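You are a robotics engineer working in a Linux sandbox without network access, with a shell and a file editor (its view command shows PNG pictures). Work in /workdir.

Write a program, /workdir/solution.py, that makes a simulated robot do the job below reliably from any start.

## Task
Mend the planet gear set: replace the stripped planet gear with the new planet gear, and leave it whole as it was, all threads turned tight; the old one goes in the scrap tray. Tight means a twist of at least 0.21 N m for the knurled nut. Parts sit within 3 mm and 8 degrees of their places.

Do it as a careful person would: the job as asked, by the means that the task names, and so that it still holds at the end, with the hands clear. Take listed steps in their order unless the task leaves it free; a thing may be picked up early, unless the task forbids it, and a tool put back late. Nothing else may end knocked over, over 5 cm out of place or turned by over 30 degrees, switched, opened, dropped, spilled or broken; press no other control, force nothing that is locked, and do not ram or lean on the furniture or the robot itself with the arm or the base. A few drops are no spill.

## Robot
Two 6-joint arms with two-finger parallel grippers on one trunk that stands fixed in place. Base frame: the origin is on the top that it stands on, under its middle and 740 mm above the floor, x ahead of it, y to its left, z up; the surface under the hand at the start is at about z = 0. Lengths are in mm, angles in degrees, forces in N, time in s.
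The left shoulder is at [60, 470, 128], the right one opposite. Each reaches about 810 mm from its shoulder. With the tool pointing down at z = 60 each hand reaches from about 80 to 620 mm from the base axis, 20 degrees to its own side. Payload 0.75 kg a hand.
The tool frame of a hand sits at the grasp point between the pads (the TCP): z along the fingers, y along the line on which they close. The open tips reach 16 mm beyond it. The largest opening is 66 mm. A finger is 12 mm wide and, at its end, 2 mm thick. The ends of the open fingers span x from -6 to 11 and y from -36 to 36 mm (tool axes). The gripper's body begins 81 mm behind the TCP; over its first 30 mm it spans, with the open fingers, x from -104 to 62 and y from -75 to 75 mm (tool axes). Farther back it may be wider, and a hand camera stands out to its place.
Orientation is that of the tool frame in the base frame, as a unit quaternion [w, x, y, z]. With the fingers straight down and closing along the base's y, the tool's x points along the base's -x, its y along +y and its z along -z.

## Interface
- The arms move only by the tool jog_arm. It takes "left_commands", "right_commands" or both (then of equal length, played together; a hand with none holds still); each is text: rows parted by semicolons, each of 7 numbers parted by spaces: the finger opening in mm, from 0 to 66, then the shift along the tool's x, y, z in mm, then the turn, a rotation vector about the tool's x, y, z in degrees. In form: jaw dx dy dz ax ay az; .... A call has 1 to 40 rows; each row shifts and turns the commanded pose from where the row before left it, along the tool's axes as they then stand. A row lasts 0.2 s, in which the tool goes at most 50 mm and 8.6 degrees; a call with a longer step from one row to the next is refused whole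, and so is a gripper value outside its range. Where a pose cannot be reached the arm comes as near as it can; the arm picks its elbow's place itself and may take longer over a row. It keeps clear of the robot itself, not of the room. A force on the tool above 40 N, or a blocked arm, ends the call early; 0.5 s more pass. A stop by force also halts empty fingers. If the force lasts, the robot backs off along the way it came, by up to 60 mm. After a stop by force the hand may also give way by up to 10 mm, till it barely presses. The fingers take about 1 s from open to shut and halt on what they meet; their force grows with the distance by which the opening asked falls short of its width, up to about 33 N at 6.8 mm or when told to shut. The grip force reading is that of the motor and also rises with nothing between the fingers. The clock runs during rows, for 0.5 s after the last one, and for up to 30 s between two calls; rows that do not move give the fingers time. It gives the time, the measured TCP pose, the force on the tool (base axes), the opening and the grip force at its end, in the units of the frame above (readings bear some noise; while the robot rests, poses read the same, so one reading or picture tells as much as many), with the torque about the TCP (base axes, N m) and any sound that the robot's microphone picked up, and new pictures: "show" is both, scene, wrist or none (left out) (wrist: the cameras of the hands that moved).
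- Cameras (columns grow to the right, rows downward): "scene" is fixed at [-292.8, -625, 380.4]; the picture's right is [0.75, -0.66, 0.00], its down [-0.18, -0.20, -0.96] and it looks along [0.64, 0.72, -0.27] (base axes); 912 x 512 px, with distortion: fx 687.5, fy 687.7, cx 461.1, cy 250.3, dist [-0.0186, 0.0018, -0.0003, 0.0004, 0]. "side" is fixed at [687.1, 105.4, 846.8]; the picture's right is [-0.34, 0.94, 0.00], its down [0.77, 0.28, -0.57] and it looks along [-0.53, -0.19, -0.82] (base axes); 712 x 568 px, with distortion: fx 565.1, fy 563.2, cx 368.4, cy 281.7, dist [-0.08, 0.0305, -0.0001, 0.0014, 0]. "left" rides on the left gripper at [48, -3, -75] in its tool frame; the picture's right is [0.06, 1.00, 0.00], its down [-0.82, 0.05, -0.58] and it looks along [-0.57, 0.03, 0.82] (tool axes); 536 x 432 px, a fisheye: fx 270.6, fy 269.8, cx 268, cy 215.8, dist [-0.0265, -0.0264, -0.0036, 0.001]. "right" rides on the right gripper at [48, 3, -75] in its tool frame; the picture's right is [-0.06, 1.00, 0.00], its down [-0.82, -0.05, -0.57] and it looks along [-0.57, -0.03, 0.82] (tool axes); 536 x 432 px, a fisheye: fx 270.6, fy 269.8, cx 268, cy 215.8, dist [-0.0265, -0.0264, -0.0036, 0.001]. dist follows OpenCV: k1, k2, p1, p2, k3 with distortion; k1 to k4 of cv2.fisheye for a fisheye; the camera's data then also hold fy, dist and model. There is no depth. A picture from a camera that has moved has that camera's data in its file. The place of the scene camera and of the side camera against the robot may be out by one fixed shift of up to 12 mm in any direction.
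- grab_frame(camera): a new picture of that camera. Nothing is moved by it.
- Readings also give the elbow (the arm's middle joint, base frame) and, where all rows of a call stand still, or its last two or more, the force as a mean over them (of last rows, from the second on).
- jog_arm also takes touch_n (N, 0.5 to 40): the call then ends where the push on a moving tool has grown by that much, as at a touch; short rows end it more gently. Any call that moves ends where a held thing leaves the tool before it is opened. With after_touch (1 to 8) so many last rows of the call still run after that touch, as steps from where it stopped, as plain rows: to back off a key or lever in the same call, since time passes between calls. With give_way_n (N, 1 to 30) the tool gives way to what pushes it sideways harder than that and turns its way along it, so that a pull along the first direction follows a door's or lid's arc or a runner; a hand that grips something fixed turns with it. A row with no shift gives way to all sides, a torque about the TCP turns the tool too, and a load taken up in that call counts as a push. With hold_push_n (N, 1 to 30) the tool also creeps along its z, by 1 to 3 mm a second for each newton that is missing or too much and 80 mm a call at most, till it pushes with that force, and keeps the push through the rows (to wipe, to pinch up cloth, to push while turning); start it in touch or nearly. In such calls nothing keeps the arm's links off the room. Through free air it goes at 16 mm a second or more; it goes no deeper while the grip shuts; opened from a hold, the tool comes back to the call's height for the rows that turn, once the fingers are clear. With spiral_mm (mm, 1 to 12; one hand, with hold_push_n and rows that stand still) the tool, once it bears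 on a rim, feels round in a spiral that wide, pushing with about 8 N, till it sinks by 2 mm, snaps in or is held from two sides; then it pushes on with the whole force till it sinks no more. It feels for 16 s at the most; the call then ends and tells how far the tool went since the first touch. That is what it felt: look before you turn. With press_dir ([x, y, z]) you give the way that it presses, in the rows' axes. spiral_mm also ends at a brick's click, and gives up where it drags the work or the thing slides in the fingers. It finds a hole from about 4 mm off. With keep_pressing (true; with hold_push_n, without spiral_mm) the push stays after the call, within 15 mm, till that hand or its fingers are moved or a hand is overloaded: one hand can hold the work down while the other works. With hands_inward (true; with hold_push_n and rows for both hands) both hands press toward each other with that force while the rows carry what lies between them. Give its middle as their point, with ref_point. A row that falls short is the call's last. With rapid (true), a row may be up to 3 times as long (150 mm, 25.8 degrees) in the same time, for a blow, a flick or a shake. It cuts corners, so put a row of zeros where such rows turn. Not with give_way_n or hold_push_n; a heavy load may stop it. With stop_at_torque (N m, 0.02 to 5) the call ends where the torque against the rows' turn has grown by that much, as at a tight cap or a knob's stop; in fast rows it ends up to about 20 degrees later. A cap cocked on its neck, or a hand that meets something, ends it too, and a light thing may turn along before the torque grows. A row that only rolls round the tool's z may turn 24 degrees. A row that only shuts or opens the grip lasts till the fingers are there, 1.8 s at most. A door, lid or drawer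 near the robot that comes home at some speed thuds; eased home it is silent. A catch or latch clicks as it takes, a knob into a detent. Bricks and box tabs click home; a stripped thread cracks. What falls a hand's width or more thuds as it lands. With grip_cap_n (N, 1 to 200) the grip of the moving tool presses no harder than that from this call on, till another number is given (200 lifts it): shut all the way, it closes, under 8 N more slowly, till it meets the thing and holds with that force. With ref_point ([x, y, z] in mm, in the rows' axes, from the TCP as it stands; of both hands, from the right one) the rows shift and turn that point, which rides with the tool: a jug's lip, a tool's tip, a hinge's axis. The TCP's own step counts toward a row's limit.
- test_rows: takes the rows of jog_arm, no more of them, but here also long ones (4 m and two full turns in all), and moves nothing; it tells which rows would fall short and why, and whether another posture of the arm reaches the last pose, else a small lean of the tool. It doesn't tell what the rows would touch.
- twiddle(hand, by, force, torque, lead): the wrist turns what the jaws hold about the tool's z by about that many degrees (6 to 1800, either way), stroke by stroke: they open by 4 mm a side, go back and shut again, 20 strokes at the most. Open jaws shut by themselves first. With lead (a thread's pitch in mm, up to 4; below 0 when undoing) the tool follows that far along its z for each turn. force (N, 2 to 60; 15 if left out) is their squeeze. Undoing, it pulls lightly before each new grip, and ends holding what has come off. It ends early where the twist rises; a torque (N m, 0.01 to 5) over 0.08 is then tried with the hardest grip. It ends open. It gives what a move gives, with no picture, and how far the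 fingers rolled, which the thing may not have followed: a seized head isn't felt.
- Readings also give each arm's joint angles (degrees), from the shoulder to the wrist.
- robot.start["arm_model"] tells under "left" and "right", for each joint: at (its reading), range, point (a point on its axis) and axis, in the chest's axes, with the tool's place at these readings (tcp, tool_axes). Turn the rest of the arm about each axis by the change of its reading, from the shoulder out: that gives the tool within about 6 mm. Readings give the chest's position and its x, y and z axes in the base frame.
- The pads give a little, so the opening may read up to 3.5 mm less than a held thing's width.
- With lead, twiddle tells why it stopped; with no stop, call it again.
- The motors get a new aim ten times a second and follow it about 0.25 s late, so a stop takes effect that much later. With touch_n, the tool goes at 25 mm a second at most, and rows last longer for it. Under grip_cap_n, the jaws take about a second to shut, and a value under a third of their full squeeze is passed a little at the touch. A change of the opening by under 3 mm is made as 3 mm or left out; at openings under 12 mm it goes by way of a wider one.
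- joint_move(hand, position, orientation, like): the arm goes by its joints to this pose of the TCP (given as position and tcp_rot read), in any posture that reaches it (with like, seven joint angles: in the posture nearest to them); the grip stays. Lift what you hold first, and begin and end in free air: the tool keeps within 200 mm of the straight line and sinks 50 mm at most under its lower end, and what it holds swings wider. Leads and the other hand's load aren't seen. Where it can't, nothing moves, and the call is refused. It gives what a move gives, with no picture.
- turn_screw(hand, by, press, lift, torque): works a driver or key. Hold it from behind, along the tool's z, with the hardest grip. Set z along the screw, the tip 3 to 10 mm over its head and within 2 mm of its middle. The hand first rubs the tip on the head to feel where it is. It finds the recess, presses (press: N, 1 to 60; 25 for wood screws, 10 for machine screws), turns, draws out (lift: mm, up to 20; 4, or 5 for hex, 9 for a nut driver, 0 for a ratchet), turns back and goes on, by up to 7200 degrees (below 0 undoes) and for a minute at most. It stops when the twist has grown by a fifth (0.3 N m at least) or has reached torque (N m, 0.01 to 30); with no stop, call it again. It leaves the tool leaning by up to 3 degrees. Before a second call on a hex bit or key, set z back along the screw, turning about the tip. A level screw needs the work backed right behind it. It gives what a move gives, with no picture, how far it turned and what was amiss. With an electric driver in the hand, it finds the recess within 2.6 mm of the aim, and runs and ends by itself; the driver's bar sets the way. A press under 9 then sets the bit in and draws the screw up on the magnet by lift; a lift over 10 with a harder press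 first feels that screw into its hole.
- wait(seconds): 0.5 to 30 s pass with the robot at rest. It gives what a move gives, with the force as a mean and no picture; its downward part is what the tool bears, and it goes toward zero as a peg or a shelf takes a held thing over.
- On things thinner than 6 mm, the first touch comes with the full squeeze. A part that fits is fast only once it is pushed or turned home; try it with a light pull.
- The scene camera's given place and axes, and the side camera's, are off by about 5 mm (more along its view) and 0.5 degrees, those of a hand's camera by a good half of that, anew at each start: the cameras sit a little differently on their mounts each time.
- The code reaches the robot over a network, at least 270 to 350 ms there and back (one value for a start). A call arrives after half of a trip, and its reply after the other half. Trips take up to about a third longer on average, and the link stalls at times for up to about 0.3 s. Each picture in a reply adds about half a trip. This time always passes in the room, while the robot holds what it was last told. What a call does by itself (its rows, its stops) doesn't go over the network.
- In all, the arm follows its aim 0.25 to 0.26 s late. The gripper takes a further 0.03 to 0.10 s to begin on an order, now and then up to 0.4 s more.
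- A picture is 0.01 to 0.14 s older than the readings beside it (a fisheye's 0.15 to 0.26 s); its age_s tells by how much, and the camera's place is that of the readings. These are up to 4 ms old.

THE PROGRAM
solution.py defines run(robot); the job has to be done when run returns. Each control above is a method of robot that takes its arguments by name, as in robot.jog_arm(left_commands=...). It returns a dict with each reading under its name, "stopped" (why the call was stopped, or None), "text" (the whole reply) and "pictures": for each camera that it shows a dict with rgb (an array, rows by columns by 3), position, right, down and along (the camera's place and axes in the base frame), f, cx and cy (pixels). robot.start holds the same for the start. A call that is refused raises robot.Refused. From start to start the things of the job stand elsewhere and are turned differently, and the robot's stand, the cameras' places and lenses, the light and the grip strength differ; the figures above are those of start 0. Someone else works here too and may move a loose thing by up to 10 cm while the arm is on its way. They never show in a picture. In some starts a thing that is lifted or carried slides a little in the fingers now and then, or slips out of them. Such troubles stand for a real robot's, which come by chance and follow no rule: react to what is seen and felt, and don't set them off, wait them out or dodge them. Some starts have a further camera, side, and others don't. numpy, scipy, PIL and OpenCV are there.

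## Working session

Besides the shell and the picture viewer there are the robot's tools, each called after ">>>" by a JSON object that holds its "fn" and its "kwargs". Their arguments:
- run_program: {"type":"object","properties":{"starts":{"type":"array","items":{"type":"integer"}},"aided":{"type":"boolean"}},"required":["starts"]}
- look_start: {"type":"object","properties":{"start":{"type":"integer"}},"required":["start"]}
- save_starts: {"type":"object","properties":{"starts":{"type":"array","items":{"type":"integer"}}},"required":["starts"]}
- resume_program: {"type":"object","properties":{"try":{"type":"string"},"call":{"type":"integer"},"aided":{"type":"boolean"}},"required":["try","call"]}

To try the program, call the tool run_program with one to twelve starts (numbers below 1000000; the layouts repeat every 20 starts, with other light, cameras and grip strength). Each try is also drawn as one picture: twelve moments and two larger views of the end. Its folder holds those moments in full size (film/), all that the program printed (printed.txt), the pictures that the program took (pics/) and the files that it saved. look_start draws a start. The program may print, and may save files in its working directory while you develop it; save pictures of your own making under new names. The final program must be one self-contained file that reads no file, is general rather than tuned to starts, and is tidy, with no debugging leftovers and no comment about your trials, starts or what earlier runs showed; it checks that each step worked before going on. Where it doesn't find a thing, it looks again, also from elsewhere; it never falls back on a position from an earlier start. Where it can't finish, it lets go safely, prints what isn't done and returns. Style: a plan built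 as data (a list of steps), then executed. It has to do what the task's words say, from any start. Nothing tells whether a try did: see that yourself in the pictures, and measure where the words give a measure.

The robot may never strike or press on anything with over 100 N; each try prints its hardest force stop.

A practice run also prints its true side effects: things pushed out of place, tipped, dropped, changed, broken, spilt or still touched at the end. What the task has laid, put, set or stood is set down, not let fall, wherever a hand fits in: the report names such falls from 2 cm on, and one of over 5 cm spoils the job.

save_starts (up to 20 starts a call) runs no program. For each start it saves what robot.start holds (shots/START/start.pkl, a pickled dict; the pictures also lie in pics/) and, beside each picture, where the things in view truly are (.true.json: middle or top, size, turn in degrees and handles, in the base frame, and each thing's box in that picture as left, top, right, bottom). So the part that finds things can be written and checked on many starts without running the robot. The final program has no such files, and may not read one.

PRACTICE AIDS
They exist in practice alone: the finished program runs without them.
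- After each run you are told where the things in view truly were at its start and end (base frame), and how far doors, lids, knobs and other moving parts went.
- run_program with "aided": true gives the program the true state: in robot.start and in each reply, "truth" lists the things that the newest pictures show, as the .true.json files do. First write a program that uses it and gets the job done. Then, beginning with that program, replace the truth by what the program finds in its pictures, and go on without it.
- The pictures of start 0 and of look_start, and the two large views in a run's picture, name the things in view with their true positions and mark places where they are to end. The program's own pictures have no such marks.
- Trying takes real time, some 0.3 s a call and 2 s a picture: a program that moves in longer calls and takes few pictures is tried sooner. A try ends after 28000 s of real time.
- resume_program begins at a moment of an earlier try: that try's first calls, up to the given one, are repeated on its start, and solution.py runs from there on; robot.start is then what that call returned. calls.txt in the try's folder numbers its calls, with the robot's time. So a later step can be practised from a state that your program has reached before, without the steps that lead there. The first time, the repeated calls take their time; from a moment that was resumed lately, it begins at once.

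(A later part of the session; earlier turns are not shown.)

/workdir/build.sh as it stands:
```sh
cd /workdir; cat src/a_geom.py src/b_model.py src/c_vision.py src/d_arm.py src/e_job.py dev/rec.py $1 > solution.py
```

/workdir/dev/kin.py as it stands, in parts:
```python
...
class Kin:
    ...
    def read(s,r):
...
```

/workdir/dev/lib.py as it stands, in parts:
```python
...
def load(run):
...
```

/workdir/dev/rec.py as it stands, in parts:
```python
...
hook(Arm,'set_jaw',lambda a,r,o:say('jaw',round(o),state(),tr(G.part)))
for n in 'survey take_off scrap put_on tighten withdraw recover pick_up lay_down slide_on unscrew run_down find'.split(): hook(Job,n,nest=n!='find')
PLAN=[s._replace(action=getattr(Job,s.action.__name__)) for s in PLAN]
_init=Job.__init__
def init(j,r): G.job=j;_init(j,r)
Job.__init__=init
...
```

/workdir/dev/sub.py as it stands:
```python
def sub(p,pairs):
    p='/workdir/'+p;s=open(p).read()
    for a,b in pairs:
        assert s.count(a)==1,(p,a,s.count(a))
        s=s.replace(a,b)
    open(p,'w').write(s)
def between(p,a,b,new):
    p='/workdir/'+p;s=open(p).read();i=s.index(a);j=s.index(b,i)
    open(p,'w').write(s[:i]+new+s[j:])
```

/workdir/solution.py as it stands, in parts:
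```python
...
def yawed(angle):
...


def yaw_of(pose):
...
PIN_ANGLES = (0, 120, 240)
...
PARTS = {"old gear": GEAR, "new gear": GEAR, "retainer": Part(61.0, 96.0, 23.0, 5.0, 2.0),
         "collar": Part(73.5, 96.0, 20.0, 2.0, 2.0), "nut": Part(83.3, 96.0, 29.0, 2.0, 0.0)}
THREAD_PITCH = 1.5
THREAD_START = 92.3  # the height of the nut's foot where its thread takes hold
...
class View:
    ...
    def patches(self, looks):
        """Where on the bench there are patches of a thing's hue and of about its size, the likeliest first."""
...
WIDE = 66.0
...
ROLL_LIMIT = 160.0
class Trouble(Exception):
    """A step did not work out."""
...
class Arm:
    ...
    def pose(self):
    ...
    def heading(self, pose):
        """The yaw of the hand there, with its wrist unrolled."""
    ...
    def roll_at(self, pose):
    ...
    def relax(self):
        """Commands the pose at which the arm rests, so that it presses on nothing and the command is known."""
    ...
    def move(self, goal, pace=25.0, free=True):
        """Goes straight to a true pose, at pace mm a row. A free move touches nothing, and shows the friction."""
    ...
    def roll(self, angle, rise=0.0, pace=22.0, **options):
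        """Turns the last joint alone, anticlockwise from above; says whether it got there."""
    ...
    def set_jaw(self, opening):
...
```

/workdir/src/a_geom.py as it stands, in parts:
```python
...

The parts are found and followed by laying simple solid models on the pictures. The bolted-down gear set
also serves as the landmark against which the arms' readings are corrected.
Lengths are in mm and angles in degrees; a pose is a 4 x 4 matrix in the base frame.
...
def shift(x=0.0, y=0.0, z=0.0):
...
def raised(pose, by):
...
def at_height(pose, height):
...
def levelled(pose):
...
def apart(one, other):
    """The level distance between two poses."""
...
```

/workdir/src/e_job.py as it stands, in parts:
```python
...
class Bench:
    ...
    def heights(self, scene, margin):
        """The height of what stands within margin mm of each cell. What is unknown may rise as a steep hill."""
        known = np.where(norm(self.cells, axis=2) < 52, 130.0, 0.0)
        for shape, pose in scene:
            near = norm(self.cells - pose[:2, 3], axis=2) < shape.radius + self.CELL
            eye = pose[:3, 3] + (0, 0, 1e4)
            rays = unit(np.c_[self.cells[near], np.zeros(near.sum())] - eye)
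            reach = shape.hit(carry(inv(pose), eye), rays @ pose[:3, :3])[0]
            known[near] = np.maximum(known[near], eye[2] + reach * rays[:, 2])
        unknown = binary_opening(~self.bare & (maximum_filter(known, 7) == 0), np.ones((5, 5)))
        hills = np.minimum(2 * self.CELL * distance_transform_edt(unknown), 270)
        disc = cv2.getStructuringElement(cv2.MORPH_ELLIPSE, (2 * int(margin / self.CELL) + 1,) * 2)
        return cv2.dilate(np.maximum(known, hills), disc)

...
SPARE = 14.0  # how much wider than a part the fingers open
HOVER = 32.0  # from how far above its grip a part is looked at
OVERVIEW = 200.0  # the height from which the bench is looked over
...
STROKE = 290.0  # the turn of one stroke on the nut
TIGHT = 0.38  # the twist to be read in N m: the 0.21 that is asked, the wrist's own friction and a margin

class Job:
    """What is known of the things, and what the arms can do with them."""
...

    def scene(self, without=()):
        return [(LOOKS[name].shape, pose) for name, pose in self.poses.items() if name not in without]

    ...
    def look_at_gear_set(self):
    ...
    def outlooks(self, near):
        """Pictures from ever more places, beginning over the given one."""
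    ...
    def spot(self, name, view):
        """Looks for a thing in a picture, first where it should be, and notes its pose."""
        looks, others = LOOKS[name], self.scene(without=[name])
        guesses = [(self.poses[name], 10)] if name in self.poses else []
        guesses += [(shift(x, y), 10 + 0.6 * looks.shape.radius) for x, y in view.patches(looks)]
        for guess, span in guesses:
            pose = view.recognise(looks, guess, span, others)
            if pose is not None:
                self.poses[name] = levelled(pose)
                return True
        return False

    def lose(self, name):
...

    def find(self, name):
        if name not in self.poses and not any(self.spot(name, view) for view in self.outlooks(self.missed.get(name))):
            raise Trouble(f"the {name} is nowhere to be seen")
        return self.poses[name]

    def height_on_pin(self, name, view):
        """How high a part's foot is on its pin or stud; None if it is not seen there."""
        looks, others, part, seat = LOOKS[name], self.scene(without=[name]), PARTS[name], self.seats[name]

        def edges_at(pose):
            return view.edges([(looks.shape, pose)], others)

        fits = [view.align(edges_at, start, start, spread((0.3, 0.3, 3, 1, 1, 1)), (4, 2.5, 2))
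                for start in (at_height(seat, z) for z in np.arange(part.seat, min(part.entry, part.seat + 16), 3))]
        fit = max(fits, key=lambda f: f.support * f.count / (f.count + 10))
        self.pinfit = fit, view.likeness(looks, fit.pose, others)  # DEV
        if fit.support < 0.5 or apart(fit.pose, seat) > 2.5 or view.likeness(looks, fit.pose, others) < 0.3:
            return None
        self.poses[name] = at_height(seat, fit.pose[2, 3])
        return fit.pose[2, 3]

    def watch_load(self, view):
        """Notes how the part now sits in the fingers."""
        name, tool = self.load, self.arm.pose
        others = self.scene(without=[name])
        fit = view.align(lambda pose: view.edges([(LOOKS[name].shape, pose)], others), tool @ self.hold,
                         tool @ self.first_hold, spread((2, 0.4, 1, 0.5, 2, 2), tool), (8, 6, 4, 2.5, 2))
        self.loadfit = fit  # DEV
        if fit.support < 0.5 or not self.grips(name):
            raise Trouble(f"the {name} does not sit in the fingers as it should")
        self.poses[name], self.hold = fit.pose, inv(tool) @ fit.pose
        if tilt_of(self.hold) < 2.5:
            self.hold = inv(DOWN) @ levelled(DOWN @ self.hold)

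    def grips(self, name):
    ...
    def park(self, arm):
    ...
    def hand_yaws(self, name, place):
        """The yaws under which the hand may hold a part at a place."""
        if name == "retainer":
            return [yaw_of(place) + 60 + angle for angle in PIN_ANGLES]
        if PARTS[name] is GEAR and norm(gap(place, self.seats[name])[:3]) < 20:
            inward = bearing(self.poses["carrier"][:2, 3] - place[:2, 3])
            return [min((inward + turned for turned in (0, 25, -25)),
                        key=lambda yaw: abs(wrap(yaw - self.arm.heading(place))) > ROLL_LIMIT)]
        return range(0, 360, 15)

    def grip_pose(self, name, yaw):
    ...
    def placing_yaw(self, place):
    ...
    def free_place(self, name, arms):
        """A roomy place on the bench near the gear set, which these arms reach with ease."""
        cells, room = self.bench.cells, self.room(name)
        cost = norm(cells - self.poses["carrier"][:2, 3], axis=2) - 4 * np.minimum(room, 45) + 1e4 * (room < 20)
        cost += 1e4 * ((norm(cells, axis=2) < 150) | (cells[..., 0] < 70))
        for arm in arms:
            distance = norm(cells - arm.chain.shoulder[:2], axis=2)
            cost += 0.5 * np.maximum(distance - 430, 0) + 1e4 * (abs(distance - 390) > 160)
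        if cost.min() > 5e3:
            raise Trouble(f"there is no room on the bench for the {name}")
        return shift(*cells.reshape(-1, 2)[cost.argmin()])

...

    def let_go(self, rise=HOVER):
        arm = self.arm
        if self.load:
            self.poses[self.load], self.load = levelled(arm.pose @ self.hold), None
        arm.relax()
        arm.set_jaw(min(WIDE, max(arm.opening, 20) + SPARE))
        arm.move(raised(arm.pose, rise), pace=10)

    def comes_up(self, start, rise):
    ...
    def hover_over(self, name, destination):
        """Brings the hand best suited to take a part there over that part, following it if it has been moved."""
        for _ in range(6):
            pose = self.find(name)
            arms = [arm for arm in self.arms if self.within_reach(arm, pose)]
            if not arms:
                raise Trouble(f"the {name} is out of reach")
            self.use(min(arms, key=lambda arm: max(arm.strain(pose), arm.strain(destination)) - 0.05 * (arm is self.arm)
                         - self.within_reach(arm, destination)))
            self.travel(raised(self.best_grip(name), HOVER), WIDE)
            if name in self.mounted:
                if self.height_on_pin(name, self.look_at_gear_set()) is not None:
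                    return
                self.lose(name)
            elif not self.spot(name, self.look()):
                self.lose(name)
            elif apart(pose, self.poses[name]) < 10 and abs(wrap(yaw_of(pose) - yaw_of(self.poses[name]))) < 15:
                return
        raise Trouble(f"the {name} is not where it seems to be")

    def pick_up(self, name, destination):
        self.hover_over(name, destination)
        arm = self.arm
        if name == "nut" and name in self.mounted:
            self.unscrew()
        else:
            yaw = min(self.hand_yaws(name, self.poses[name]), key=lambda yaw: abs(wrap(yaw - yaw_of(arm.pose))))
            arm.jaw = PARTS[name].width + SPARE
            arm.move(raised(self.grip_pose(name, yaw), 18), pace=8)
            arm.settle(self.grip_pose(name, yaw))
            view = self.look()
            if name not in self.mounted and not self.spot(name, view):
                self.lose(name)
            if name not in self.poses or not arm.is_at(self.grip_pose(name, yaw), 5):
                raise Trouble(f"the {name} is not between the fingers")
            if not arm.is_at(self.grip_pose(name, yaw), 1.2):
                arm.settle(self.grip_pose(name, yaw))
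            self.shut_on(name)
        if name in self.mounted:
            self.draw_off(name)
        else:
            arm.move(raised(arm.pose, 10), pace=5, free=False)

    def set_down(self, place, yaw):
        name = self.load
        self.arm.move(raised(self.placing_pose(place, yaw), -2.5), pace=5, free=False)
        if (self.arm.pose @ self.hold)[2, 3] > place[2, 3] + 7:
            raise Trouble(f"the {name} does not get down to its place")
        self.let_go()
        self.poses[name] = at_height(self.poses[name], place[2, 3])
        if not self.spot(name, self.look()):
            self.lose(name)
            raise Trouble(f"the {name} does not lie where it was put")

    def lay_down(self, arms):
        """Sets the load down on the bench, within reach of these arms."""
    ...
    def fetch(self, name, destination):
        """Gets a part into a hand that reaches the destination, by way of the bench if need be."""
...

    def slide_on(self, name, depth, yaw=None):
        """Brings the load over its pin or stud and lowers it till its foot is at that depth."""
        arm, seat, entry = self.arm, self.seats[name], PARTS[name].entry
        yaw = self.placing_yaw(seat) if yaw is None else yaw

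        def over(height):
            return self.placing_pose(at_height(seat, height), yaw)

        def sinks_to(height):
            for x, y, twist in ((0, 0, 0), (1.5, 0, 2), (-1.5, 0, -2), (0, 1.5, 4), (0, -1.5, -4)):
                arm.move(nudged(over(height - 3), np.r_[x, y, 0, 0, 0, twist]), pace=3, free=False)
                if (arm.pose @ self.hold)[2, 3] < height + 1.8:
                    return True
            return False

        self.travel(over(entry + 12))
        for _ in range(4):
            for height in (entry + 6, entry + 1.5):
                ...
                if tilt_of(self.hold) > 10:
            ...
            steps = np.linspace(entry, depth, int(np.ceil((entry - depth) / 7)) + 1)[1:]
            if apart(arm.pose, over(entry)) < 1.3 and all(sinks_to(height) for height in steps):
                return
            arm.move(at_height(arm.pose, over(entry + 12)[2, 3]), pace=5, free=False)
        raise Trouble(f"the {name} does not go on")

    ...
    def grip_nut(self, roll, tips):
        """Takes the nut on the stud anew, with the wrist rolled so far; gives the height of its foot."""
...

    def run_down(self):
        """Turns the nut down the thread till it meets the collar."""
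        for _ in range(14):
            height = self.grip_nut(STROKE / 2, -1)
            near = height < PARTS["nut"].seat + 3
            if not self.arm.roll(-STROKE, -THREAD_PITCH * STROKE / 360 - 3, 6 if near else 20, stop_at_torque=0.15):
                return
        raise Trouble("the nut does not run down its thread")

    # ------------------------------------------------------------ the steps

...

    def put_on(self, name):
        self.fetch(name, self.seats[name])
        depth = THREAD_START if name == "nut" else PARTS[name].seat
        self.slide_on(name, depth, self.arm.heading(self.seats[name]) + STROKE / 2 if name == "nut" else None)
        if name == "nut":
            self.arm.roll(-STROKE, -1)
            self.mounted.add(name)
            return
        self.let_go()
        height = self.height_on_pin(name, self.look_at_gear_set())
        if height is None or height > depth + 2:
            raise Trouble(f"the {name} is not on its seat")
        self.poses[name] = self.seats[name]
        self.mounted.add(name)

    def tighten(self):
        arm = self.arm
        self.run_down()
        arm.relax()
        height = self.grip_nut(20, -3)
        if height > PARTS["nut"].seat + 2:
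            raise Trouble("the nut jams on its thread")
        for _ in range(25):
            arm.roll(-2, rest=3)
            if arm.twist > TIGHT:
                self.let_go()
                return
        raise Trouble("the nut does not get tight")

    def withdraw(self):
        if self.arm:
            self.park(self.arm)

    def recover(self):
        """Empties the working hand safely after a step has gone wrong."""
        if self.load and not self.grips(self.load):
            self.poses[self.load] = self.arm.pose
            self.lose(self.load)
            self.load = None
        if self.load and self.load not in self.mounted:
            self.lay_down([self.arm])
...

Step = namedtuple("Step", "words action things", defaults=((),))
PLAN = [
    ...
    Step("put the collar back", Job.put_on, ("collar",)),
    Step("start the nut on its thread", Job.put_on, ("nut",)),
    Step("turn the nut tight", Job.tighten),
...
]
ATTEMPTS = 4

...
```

View /workdir/runs/012_start29/film.png

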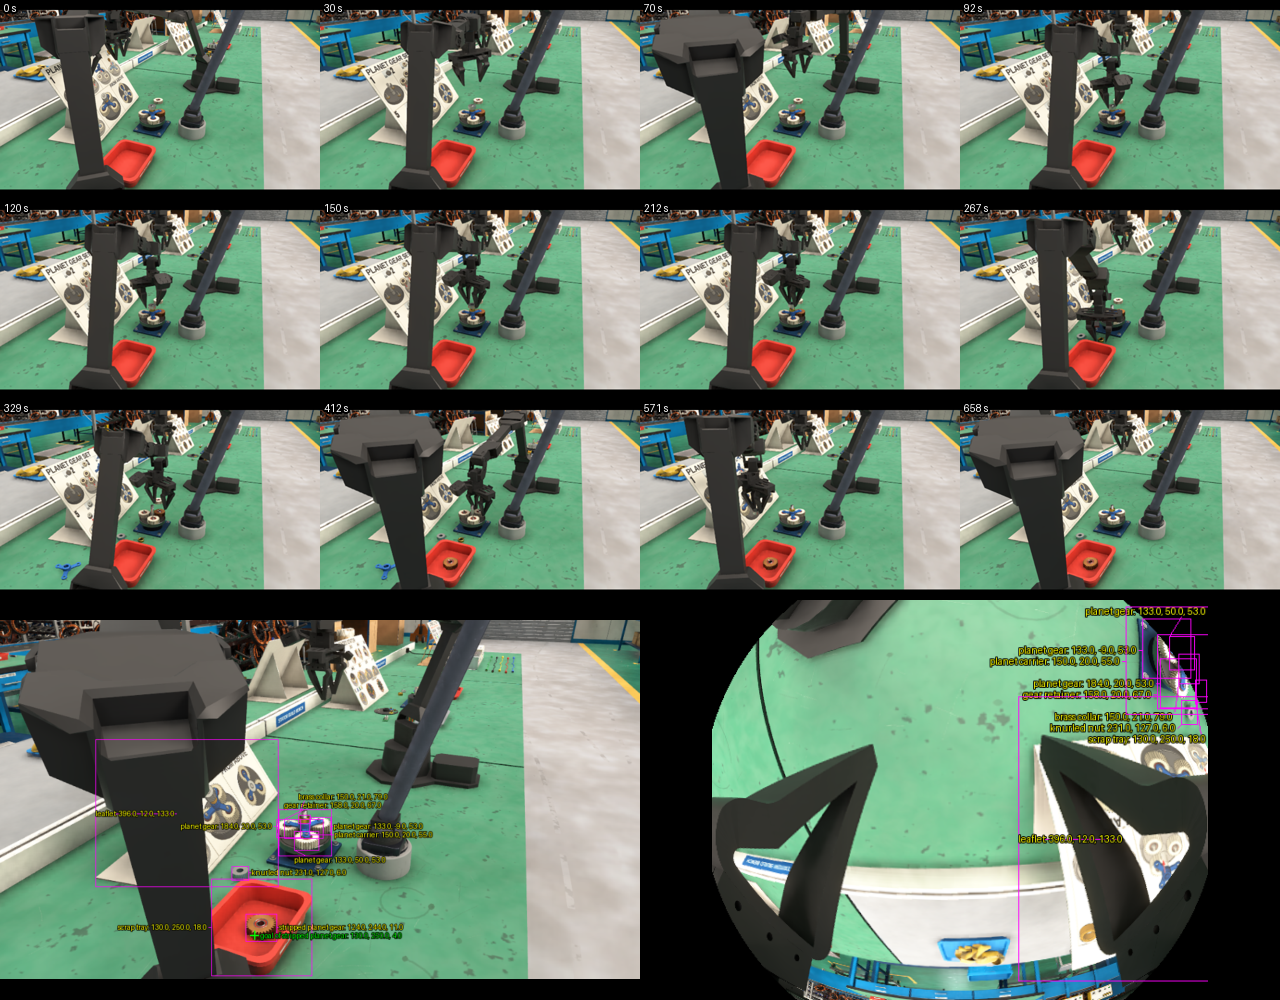

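```bash
cd /workdir && for s in 4 21 23 25 27 31 32 36 39; do echo "== $s"; awk '/> tighten/{f=1} f' runs/012_start$s/trace.txt | awk '/onpin/{printf "[h%s] ", $0~/True/? substr($0,index($0,"["),22):"none"} /roll -290 False/{print ""; for(i=1;i<=NF;i++) if($i~/^[qg]/) printf "STOP %s ",$i} /roll -2 /{for(i=1;i<=NF;i++) if($i~/^q/) printf "%s ",substr($i,2); printf "(%s) ",$(NF-2)} /TROUBLE/{print "TROUBLE"} END{print ""}' | sed 's/\[h\[ *-\?[0-9.]* *-\?[0-9.]* *\(-\?[0-9.]*\)[^]]*\]/h\1/g'; done; grep -h -B3 "left the tool" runs/*/trace.txt | cut -c1-220
```

```text
== 4
h8.3 h6.8 h5.8 h4.4 h3.3 h2.3 h1.2 
STOP g33 STOP q-0.14 h1.2 0.15 (y107) 0.24 (y107) 0.26 (y106) 0.28 (y106) 0.31 (y105) 0.37 (y105) 0.39 (y104) 
== 21
h8.7 h7.1 h6. h5. h3.8 h2.5 h1.6 
STOP g34 STOP q-0.13 h0.9 0.19 (y60) 0.26 (y59) 0.25 (y59) 0.21 (y59) 0.23 (y58) 0.31 (y58) 0.32 (y58) 0.38 (y57) 0.35 (y57) 0.36 (y56) 0.32 (y56) 0.33 (y55) 0.31 (y55) 0.23 (y55) 0.28 (y55) 0.34 (y54) 0.36 (y54) 0.43 (y54) 
== 23
h8.3 h6.8 h5.8 h4.7 h3.2 h2.4 h1.6 
STOP g33 STOP q-0.17 h1.1 0.17 (y151) 0.34 (y150) 0.32 (y149) 0.34 (y147) 0.36 (y147) 0.41 (y146) 
== 25
h7.9 h7. h5.8 h4.8 h3.5 h2.5 h1.4 
STOP g33 STOP q-0.18 h0.9 0.19 (y121) 0.25 (y119) 0.23 (y119) 0.22 (y118) 0.24 (y118) 0.27 (y118) 0.34 (y117) 0.35 (y117) 0.36 (y116) 0.37 (y116) 0.35 (y115) 0.31 (y115) 0.31 (y115) 0.29 (y114) 0.31 (y114) 0.30 (y114) 0.34 (y114) 0.34 (y113) 0.25 (y113) 0.30 (y113) 0.21 (y112) 0.26 (y112) 0.32 (y112) 0.25 (y112) 0.34 (y112) TROUBLE
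h1. 
STOP g33 STOP q-0.38 h1.1 0.15 (y113) 0.29 (y112) 0.31 (y112) 0.38 (y111) 0.34 (y111) 0.28 (y111) 0.24 (y111) 0.22 (y111) 0.27 (y110) 0.33 (y110) 0.41 (y110) 
== 27
h8.1 h7.5 h6. h4.9 h3.8 h2.4 h1.4 
STOP g33 STOP q-0.23 h1. 0.18 (y89) 0.33 (y88) 0.36 (y87) 0.32 (y86) 0.35 (y86) 0.31 (y85) 0.23 (y85) 0.33 (y85) 0.35 (y85) 0.37 (y84) 0.36 (y84) 0.27 (y84) 0.27 (y83) 0.24 (y83) 0.26 (y83) 0.27 (y83) 0.31 (y83) 0.35 (y82) 0.39 (y82) 
== 31
h8.2 h7.1 h5.7 h4.5 h3.1 h2.3 h1.6 
STOP g33 STOP q-0.16 h1. 0.23 (y178) 0.26 (y176) 0.35 (y174) 0.38 (y173) 
== 32
h8.4 h7. h5.9 h4.8 h3.5 h2.5 h1.6 
STOP g33 STOP q-0.11 h1.4 0.19 (y79) 0.21 (y77) 0.30 (y76) 0.31 (y75) 0.29 (y75) 0.28 (y75) 0.33 (y74) 0.36 (y74) 0.38 (y73) 0.37 (y73) 0.43 (y72) 
== 36
h8.1 h6.6 h5.6 h4.4 h3. h2.1 h1.2 
STOP g33 STOP q-0.21 h1.1 0.20 (y60) 0.25 (y58) 0.33 (y56) 0.36 (y55) 0.43 (y55) 
== 39
h8.2 h6.8 h5.5 h4.6 h3.1 h2.3 h1.4 
STOP g33 STOP q-0.28 h1.1 0.15 (y138) 0.34 (y137) 0.35 (y136) 0.31 (y135) 0.25 (y135) 0.29 (y135) 0.31 (y134) 0.29 (y134) 0.33 (y133) 0.36 (y133) 0.38 (y132) 0.38 (y132) 0.36 (y132) 0.34 (y131) 0.28 (y131) 0.30 (y131) 0.29 (y131) 0.37 (y130) 0.42 (y130) 
314   jaw 0 l[-115.1 30.7 18.5] y-60 t0.2 o28.5 g33 F[ 1. -4. 0.] q0.04 T[-115. 30. 6.] y84 t0 f0
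315   push l[-115.1 30.6 27.4] y-60 t0.1 o28.5 g33 F[ 0. -0. -5.] q-0.02 miss [ 0. -0.2 -1.1] T[-114. 30. 14.] y84 t0 f9
315  > slide_on nut t=613
316   ## jog_arm ['stopped in row 8 (left hand): the held thing left the tool; the commanded pose is now the measured one']
316   TROUBLE slide_on stopped in row 8 (left hand): the held thing left the tool; the commanded pose is now the measured one l[-115.1 32.5 90.1] y-60 t0.2 o0.0 g24 F[ 0. 1. -2.] q-0.01 T[-114. 29. 6.] y82 t0 f0
316  TROUBLE put_on stopped in row 8 (left hand): the held thing left the tool; the commanded pose is now the measured one l[-115.1 32.5 90.1] y-60 t0.2 o0.0 g24 F[ 0. 1. -2.] q-0.01 T[-114. 29. 6.] y82 t0 f0
```

```bash
cd /workdir && cat runs/012_start25/printed.txt | head -30; python - <<'E'
import pickle,numpy as np
np.set_printoptions(suppress=True,linewidth=200,precision=2)
st,log=pickle.load(open('runs/012_start25/log.pkl','rb'))
i0=[i for i,l in enumerate(log) if 'torque' in (l[2].get('stopped') or '')][0]
for i in range(i0-1,len(log)-3):
    n,k,r=log[i]
    if 'right_torque' not in r: continue
    h='right' if ('right_commands' in k or k.get('hand')=='right') else 'left'
    T=[t for t in r.get('truth') or [] if t['name']=='knurled nut']
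    print(i,n[:5],round(r['time_s'],1),np.array(r[h+'_torque']),r[h+'_joint angles'][-1],r[h+'_opening'],r[h+'_gripper_force'],np.array(r[h+'_contact_force']),[t['yaw'] for t in T],(r['stopped'] or '')[:90])
E
```

```text
Trouble when trying to turn the nut tight: the nut does not get tight
The gear set is mended.
327 joint 645.1 [-0.19 -0.01  0.  ] 144.5 28.6 32.8 [-0.5  4.4 -1.8] [-103.0] 
328 jog_a 652.1 [-0.01  0.11 -0.18] 9.9 28.6 33.1 [ 0.1 -1.  -0.2] [122.0] stopped in row 25 (left hand): the torque grew by the amount asked; the commanded pose is 
329 joint 653.1 [-0.14 -0.1  -0.01] 10.0 28.6 32.7 [-0.5  3.1 -1.8] [122.0] 
330 jog_a 654.7 [0.17 0.1  0.03] 10.0 42.7 0.1 [ 1.1 -4.2  1.1] [122.0] 
331 jog_a 656.1 [0.1 0.  0. ] 19.2 42.7 0.1 [ 0.5 -2.1 -0.6] [122.0] 
333 jog_a 658.6 [-0.19 -0.07 -0.03] 19.2 42.7 0.1 [-2.2 10.8 -1.5] [122.0] 
334 jog_a 660.2 [-0.14 -0.08  0.02] 19.2 28.4 32.7 [-2.1 10.9  0.2] [122.0] 
335 joint 661.2 [-0.08 -0.15  0.01] 19.2 28.4 32.5 [-0.8  3.5 -2.8] [122.0] 
336 jog_a 663.1 [0.25 0.04 0.2 ] 18.3 28.4 33.2 [ 0.  -5.   0.4] [121.0] 
337 jog_a 664.9 [0.21 0.09 0.26] 16.6 28.4 33.4 [ 0.1 -4.5  1.1] [119.0] 
338 jog_a 666.7 [-0.02 -0.21  0.23] 14.2 28.6 33.0 [-1.8  1.4 -0.1] [119.0] 
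339 jog_a 668.5 [-0.14 -0.2   0.21] 12.5 28.6 33.2 [-0.6  2.3 -0.9] [118.0] 
340 jog_a 670.4 [-0.09 -0.2   0.24] 10.3 28.6 32.9 [-1.3  2.6 -1. ] [118.0] 
341 jog_a 672.2 [0.27 0.01 0.28] 8.5 28.6 33.3 [-0.3 -6.4  2.8] [118.0] 
342 jog_a 674.0 [-0.08 -0.13  0.34] 6.5 28.6 32.9 [-1.1 -3.  -0.4] [117.0] 
343 jog_a 675.8 [0.23 0.05 0.36] 4.7 28.6 32.5 [ 1.2 -9.5  6.2] [117.0] 
344 jog_a 677.6 [0.22 0.12 0.37] 2.8 28.6 33.3 [ 0.3 -8.   5.4] [116.0] 
345 jog_a 679.5 [ 0.05 -0.3   0.37] 0.7 28.4 32.7 [-0.2 -4.8  0.4] [116.0] 
346 jog_a 681.3 [ 0.09 -0.27  0.36] -1.2 28.6 32.9 [ 0.7 -6.4  0.7] [115.0] 
347 jog_a 683.1 [ 0.28 -0.01  0.32] -3.4 28.6 32.4 [ 1.1 -8.3  5.2] [115.0] 
348 jog_a 684.9 [0.24 0.09 0.32] -5.5 29.0 33.5 [ 0.6 -5.6  0.2] [115.0] 
349 jog_a 686.7 [-0.17 -0.18  0.28] -7.6 29.0 33.0 [-1.3  2.9 -0.9] [114.0] 
350 jog_a 688.6 [-0.04 -0.13  0.31] -9.8 29.0 32.7 [-0.5 -1.8  0.3] [114.0] 
351 jog_a 690.4 [-0.14 -0.24  0.29] -11.6 29.0 33.0 [-0.7 -0.9  0.3] [114.0] 
352 jog_a 692.2 [-0.14 -0.24  0.33] -13.4 29.0 32.8 [-1.2  1.3 -0.5] [114.0] 
353 jog_a 694.0 [-0.13 -0.18  0.33] -15.4 29.0 33.0 [-0.8 -0.8 -1.3] [113.0] 
354 jog_a 695.9 [-0.05 -0.22  0.25] -17.4 28.6 33.2 [ 0.4 -0.9  0.3] [113.0] 
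355 jog_a 697.7 [0.02 0.18 0.3 ] -19.0 28.6 33.2 [ 0.1 -3.7  0.9] [113.0] 
356 jog_a 699.5 [-0.06 -0.19  0.21] -22.0 28.6 33.3 [-0.6 -1.5 -0.2] [112.0] 
357 jog_a 701.4 [-0.16 -0.21  0.25] -23.7 28.6 32.7 [-1.  -0.1  0.4] [112.0] 
358 jog_a 703.2 [0.21 0.09 0.33] -25.5 28.6 33.0 [ 0.  -7.3  2.2] [112.0] 
359 jog_a 705.0 [-0.24  0.12  0.24] -27.5 28.6 33.0 [-0.8  3.7 -5.6] [112.0] 
360 jog_a 706.8 [0.13 0.13 0.35] -29.1 28.6 32.6 [ 0.3 -6.7  2.4] [112.0] 
361 joint 707.9 [0.05 0.19 0.  ] -29.2 28.6 32.7 [ 1.  -3.2  1.8] [112.0] 
362 jog_a 709.5 [ 0.18  0.09 -0.01] -29.2 42.7 0.1 [ 1.2 -3.2  1. ] [112.0] 
363 jog_a 711.8 [-0.22  0.01  0.04] -29.2 42.7 0.1 [ 0.2 -0.7 -5.3] [112.0] 
364 jog_a 714.6 [-0.17 -0.06 -0.03] 143.5 42.7 0.1 [-0.3  2.4 -4.8] [112.0] 
366 jog_a 717.3 [ 0.22  0.05 -0.03] 143.8 42.7 0.1 [0.5 0.2 3.7] [112.0] 
367 jog_a 719.2 [0.2  0.13 0.02] 144.1 42.7 0.0 [ 0.9 -1.3  3.4] [112.0] 
368 jog_a 720.8 [-0.17  0.12 -0.08] 144.4 28.4 33.1 [0.4 4.8 0.5] [112.0] 
369 joint 721.8 [-0.15  0.03 -0.03] 144.4 28.4 33.2 [ 0.   2.9 -2.8] [112.0] 
370 jog_a 723.3 [ 0.02 -0.05 -0.38] 141.7 28.6 32.7 [-0.7 -2.5 -0.3] [114.0] stopped in row 4 (left hand): the torque grew by the amount asked; the commanded pose is n
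371 joint 724.3 [ 0.25  0.23 -0.01] 141.8 28.6 33.1 [ 0.3 -3.1  1. ] [114.0] 
372 jog_a 725.9 [0.04 0.07 0.01] 141.8 42.7 0.0 [ 1.  -2.6 -0.4] [114.0] 
373 jog_a 728.3 [-0.02  0.07  0.07] 19.4 42.7 0.0 [-0.3  1.2 -2.3] [114.0] 
375 jog_a 730.7 [ 0.15 -0.01  0.03] 19.3 28.6 33.0 [0.8 0.3 0.3] [114.0] 
376 joint 731.7 [0.17 0.19 0.  ] 19.3 28.6 33.4 [ 0.2 -4.1 -0.4] [114.0] 
377 jog_a 733.5 [-0.16 -0.24  0.14] 18.0 28.6 32.9 [-1.   2.2 -0.4] [113.0] 
378 jog_a 735.3 [ 0.18 -0.11  0.3 ] 16.5 28.6 32.9 [-0.7 -0.1  0.9] [112.0] 
379 jog_a 737.1 [0.22 0.13 0.32] 15.0 28.6 32.9 [-0.2 -7.4  4.1] [112.0] 
380 jog_a 739.0 [-0.01 -0.2   0.38] 12.8 28.6 33.2 [-0.7  0.7  0.9] [111.0] 
381 jog_a 740.8 [ 0.32 -0.12  0.36] 10.9 28.4 33.4 [-0.3 -6.5  2.5] [111.0] 
382 jog_a 742.6 [-0.19 -0.09  0.27] 8.4 28.4 33.6 [-1.3  2.1 -0.5] [111.0] 
383 jog_a 744.4 [-0.05 -0.2   0.24] 6.1 28.6 32.6 [-0.2 -1.8 -0.4] [111.0] 
384 jog_a 746.3 [ 0.01 -0.15  0.22] 4.3 28.6 33.2 [ 0.6 -5.1  0.3] [111.0] 
385 jog_a 748.1 [ 0.05 -0.15  0.27] 2.4 28.6 32.8 [-0.2 -6.   1.2] [110.0] 
386 jog_a 749.9 [-0.28  0.09  0.31] 0.7 28.6 33.0 [-0.2 -0.9  0.6] [110.0] 
387 jog_a 751.7 [-0.21 -0.02  0.4 ] -1.3 28.6 32.9 [0.7 0.1 0.4] [110.0] 
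388 joint 752.8 [-0.07 -0.21  0.  ] -1.4 28.6 32.6 [-0.4  2.8  0.2] [110.0] 
```

```bash
cd /workdir && rm -f src/d_arm0.py && mkdir -p bak && cp -r src bak/src_012 && python - <<'E'
exec(open('dev/sub.py').read())
sub('src/a_geom.py',[("""The parts are found and followed by laying simple solid models on the pictures. The bolted-down gear set
also serves as the landmark against which the arms' readings are corrected.""",
"""The parts are found and followed by laying simple solid models on the pictures. The gear set on its
bolted-down base also serves as the landmark against which the arms' readings are corrected.""")])
sub('src/e_job.py',[
('''        """The height of what stands within margin mm of each cell. What is unknown may rise as a steep hill."""''',
 '''        """The height of what stands within margin mm of each cell. What is unknown may rise as a steep ramp."""'''),
('''        hills = np.minimum(2 * self.CELL * distance_transform_edt(unknown), 270)
''','''        ahead = self.cells[..., 0]
        run = ahead - np.maximum.accumulate(np.where(unknown, self.CORNER[0], ahead))
        ramps = np.minimum(2 * run, 8 * self.CELL * distance_transform_edt(unknown)).clip(0, 270)
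'''),
("np.maximum(known, hills)","np.maximum(known, ramps)"),
("TIGHT = 0.38 ","TIGHT = 0.29 "),
("if fit.support < 0.5 or not self.grips(name):","if fit.support < 0.35 or not self.grips(name):"),
('''        guesses += [(shift(x, y), 10 + 0.6 * looks.shape.radius) for x, y in view.patches(looks)]
''','''        guesses += [(shift(x, y), 10 + 0.6 * looks.shape.radius) for x, y in view.patches(looks)]
'''),
('''    def find(self, name):
        if name not in self.poses and not any(self.spot(name, view) for view in self.outlooks(self.missed.get(name))):
            raise Trouble(f"the {name} is nowhere to be seen")
        return self.poses[name]
''','''    def find(self, name):
        if name in self.poses:
            return self.poses[name]
        near = self.missed.get(name)
        for view in self.outlooks(near):
            if near is not None and apart(near, self.seats[name]) < 15 and self.height_on_pin(name, view):
                self.mounted.add(name)
            if name in self.mounted or self.spot(name, view):
                return self.poses[name]
        raise Trouble(f"the {name} is nowhere to be seen")
'''),
('''        cost += 1e4 * ((norm(cells, axis=2) < 150) | (cells[..., 0] < 70))
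''','''        low = self.bench.heights(self.scene(without=[name]), margin=0) < 110
        cost += 1e4 * ((self.bench.CELL * distance_transform_edt(low) < 105) | (cells[..., 0] < 70))
'''),
('''    def let_go(self, rise=HOVER):
        arm = self.arm
        if self.load:
            self.poses[self.load], self.load = levelled(arm.pose @ self.hold), None
        arm.relax()
        arm.set_jaw(min(WIDE, max(arm.opening, 20) + SPARE))
        arm.move(raised(arm.pose, rise), pace=10)
''','''    def let_go(self):
        arm, name, self.load = self.arm, self.load, None
        if name:
            self.poses[name] = levelled(arm.pose @ self.hold)
            if not self.grips(name):
                self.lose(name)
        arm.relax()
        arm.set_jaw(min(WIDE, max(arm.opening, 20) + SPARE))
        arm.move(raised(arm.pose, np.clip(OVERVIEW - arm.pose[2, 3], 0, HOVER)), pace=10)
'''),
('''        self.let_go()
        self.poses[name] = at_height(self.poses[name], place[2, 3])
''','''        self.let_go()
        self.poses[name] = at_height(self.poses.get(name, place), place[2, 3])
'''),
('''        if name in self.mounted:
            self.pick_up(name, self.seats[name])
            self.lay_down([self.arm])
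        self.find(name)
''','''        self.find(name)
        if name in self.mounted:
            self.pick_up(name, self.free_place(name, []))
            self.lay_down([self.arm])
'''),
])
between('src/e_job.py','    def run_down(self):','    # ------------------------------------------------------------ the steps','''    def run_down(self):
        """Turns the nut down the thread till it meets the collar."""
        for _ in range(14):
            near = self.grip_nut(STROKE / 2, -1) < PARTS["nut"].seat + 3
            free = self.arm.roll(-STROKE, -THREAD_PITCH * STROKE / 360 - 3, 6 if near else 20, stop_at_torque=0.15)
            if near and not free:
                return
        raise Trouble("the nut does not run down its thread")

''')
between('src/e_job.py','    def put_on(self, name):','Step = namedtuple','''    def put_on(self, name):
        self.fetch(name, self.seats[name])
        self.slide_on(name, PARTS[name].seat, self.placing_yaw(self.seats[name]))
        self.let_go()
        height = self.height_on_pin(name, self.look_at_gear_set())
        if height is None or height > PARTS[name].seat + 2:
            raise Trouble(f"the {name} is not on its seat")
        self.poses[name] = self.seats[name]

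    def screw_on(self):
        seat = self.seats["nut"]
        self.fetch("nut", seat)
        self.slide_on("nut", THREAD_START, self.arm.heading(seat) + STROKE / 2)
        self.arm.roll(-STROKE, -1)
        self.run_down()

    def tighten(self):
        """Turns the nut on in small steps, till several readings have shown it tight."""
        if self.grip_nut(20, -3) > PARTS["nut"].seat + 2.5:
            raise Trouble("the nut jams on its thread")
        firm = 0
        for _ in range(25):
            self.arm.roll(-2, rest=3)
            firm += self.arm.twist > TIGHT
            if firm == 4:
                return self.let_go()
        raise Trouble("the nut does not get tight")

    def withdraw(self):
        if self.arm:
            self.park(self.arm)

    def unload(self):
        if self.load and self.load not in self.mounted and self.grips(self.load):
            self.lay_down([self.arm])

    def release(self):
        if self.arm:
            self.let_go()


''')
sub('src/e_job.py',[
('''    def slide_on(self, name, depth, yaw=None):''','''    def slide_on(self, name, depth, yaw):'''),
('''        yaw = self.placing_yaw(seat) if yaw is None else yaw
''',''),
('''            if apart(arm.pose, over(entry)) < 1.3 and all(sinks_to(height) for height in steps):
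                return
''','''            if apart(arm.pose, over(entry)) < 1.3 and all(sinks_to(height) for height in steps):
                self.mounted.add(name)
                return
'''),
('''    Step("start the nut on its thread", Job.put_on, ("nut",)),''','''    Step("screw the nut on", Job.screw_on),'''),
])
s=open('src/e_job.py').read()
s=s[:s.index('ATTEMPTS = 4')]+'''REMEDIES = [Step("lay down what the hand holds", Job.unload), Step("free the hand", Job.release)]
ATTEMPTS = 4


def succeeds(job, step, remedies=()):
    """Tries a step a few times, with the remedies after each failure."""
    for _ in range(ATTEMPTS):
        try:
            step.action(job, *step.things)
            return True
        except (Trouble, job.robot.Refused) as trouble:
            print(f"Trouble when trying to {step.words}: {trouble}")
        for remedy in remedies:
            succeeds(job, remedy)
    return False


def run(robot):
    job = Job(robot)
    for index, step in enumerate(PLAN):
        if not succeeds(job, step, REMEDIES):
            succeeds(job, PLAN[-1])
            print("Not done: " + "; ".join(step.words for step in PLAN[index:]) + ".")
            return
    print("The gear set is mended.")
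'''
open('src/e_job.py','w').write(s)
sub('dev/rec.py',[("put_on tighten withdraw recover pick_up","put_on screw_on tighten withdraw unload release pick_up"),
("for s in PLAN]\n","for s in PLAN]\nREMEDIES=[s._replace(action=getattr(Job,s.action.__name__)) for s in REMEDIES]\n")])
E
sh build.sh; python -c "import ast;ast.parse(open('solution.py').read())"; grep -n "retainer" src/e_job.py
```

```text
257:        if name == "retainer":
275:        if self.load == "retainer":
502:                      **{name: self.seats[name] for name in ("retainer", "collar", "nut")}}
582:    Step("take the retainer off", Job.take_off, ("retainer",)),
585:    Step("put the retainer back", Job.put_on, ("retainer",)),
```

```bash
cd /workdir && python - <<'E'
exec(open('dev/sub.py').read())
sub('src/e_job.py',[
('''                self.mounted.add(name)
                return
''','''                return
'''),
('''        self.arm.roll(-STROKE, -1)
        self.run_down()''','''        self.mounted.add("nut")
        self.arm.roll(-STROKE, -1)
        self.run_down()'''),
('''        self.poses[name] = at_height(seat, fit.pose[2, 3])
''','''        self.poses[name] = at_height(seat, fit.pose[2, 3])
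        self.mounted.add(name)
'''),
('''        near = self.missed.get(name)
        for view in self.outlooks(near):
            if near is not None and apart(near, self.seats[name]) < 15 and self.height_on_pin(name, view):
                self.mounted.add(name)
            if name in self.mounted or self.spot(name, view):
                return self.poses[name]
''','''        over_pin = name in self.missed and apart(self.missed[name], self.seats[name]) < 15
        for view in self.outlooks(self.missed.get(name)):
            if over_pin and self.height_on_pin(name, view) or self.spot(name, view):
                return self.poses[name]
'''),
('''        guesses += [(shift(x, y), 10 + 0.6 * looks.shape.radius) for x, y in view.patches(looks)]
''','''        as_before = yawed(yaw_of(self.poses.get(name, self.missed.get(name, np.eye(4)))))
        guesses += [(shift(x, y) @ as_before, 10 + 0.6 * looks.shape.radius) for x, y in view.patches(looks)]
'''),
('''            return [yaw_of(place) + 60 + angle for angle in PIN_ANGLES]''','''            return [yaw_of(place) + self.retainer_grip + angle for angle in PIN_ANGLES]'''),
('''
    def scene(self, without=()):''','''        self.retainer_grip = 60.0  # the hand's yaw against the retainer; kept, it goes back the way round it was

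    def scene(self, without=()):'''),
('''            return 1e4 * (abs(roll) > ROLL_LIMIT) + 100 * depths[0] + 5 * depths[1] + abs(roll) / 10 \\
                + abs(roll - arm.roll_at(arm.pose)) / 10
''','''            other_grip = name == "retainer" and name not in self.mounted and tool is not tools[0]
            return (1e4 * (abs(roll) > ROLL_LIMIT) + 100 * depths[0] + 5 * depths[1] + 300 * other_grip
                    + (abs(roll) + abs(roll - arm.roll_at(arm.pose))) / 10)
'''),
('''            arm.jaw = PARTS[name].width + SPARE
            arm.move(raised(self.grip_pose(name, yaw), 18), pace=8)
''','''            if name == "retainer":
                self.retainer_grip = yaw - yaw_of(self.poses[name])
            arm.jaw = PARTS[name].width + SPARE
            arm.move(raised(self.grip_pose(name, yaw), 18), pace=8)
'''),
])
E
sh build.sh; python -c "import ast;ast.parse(open('solution.py').read())"
```

```text
(no output)
```

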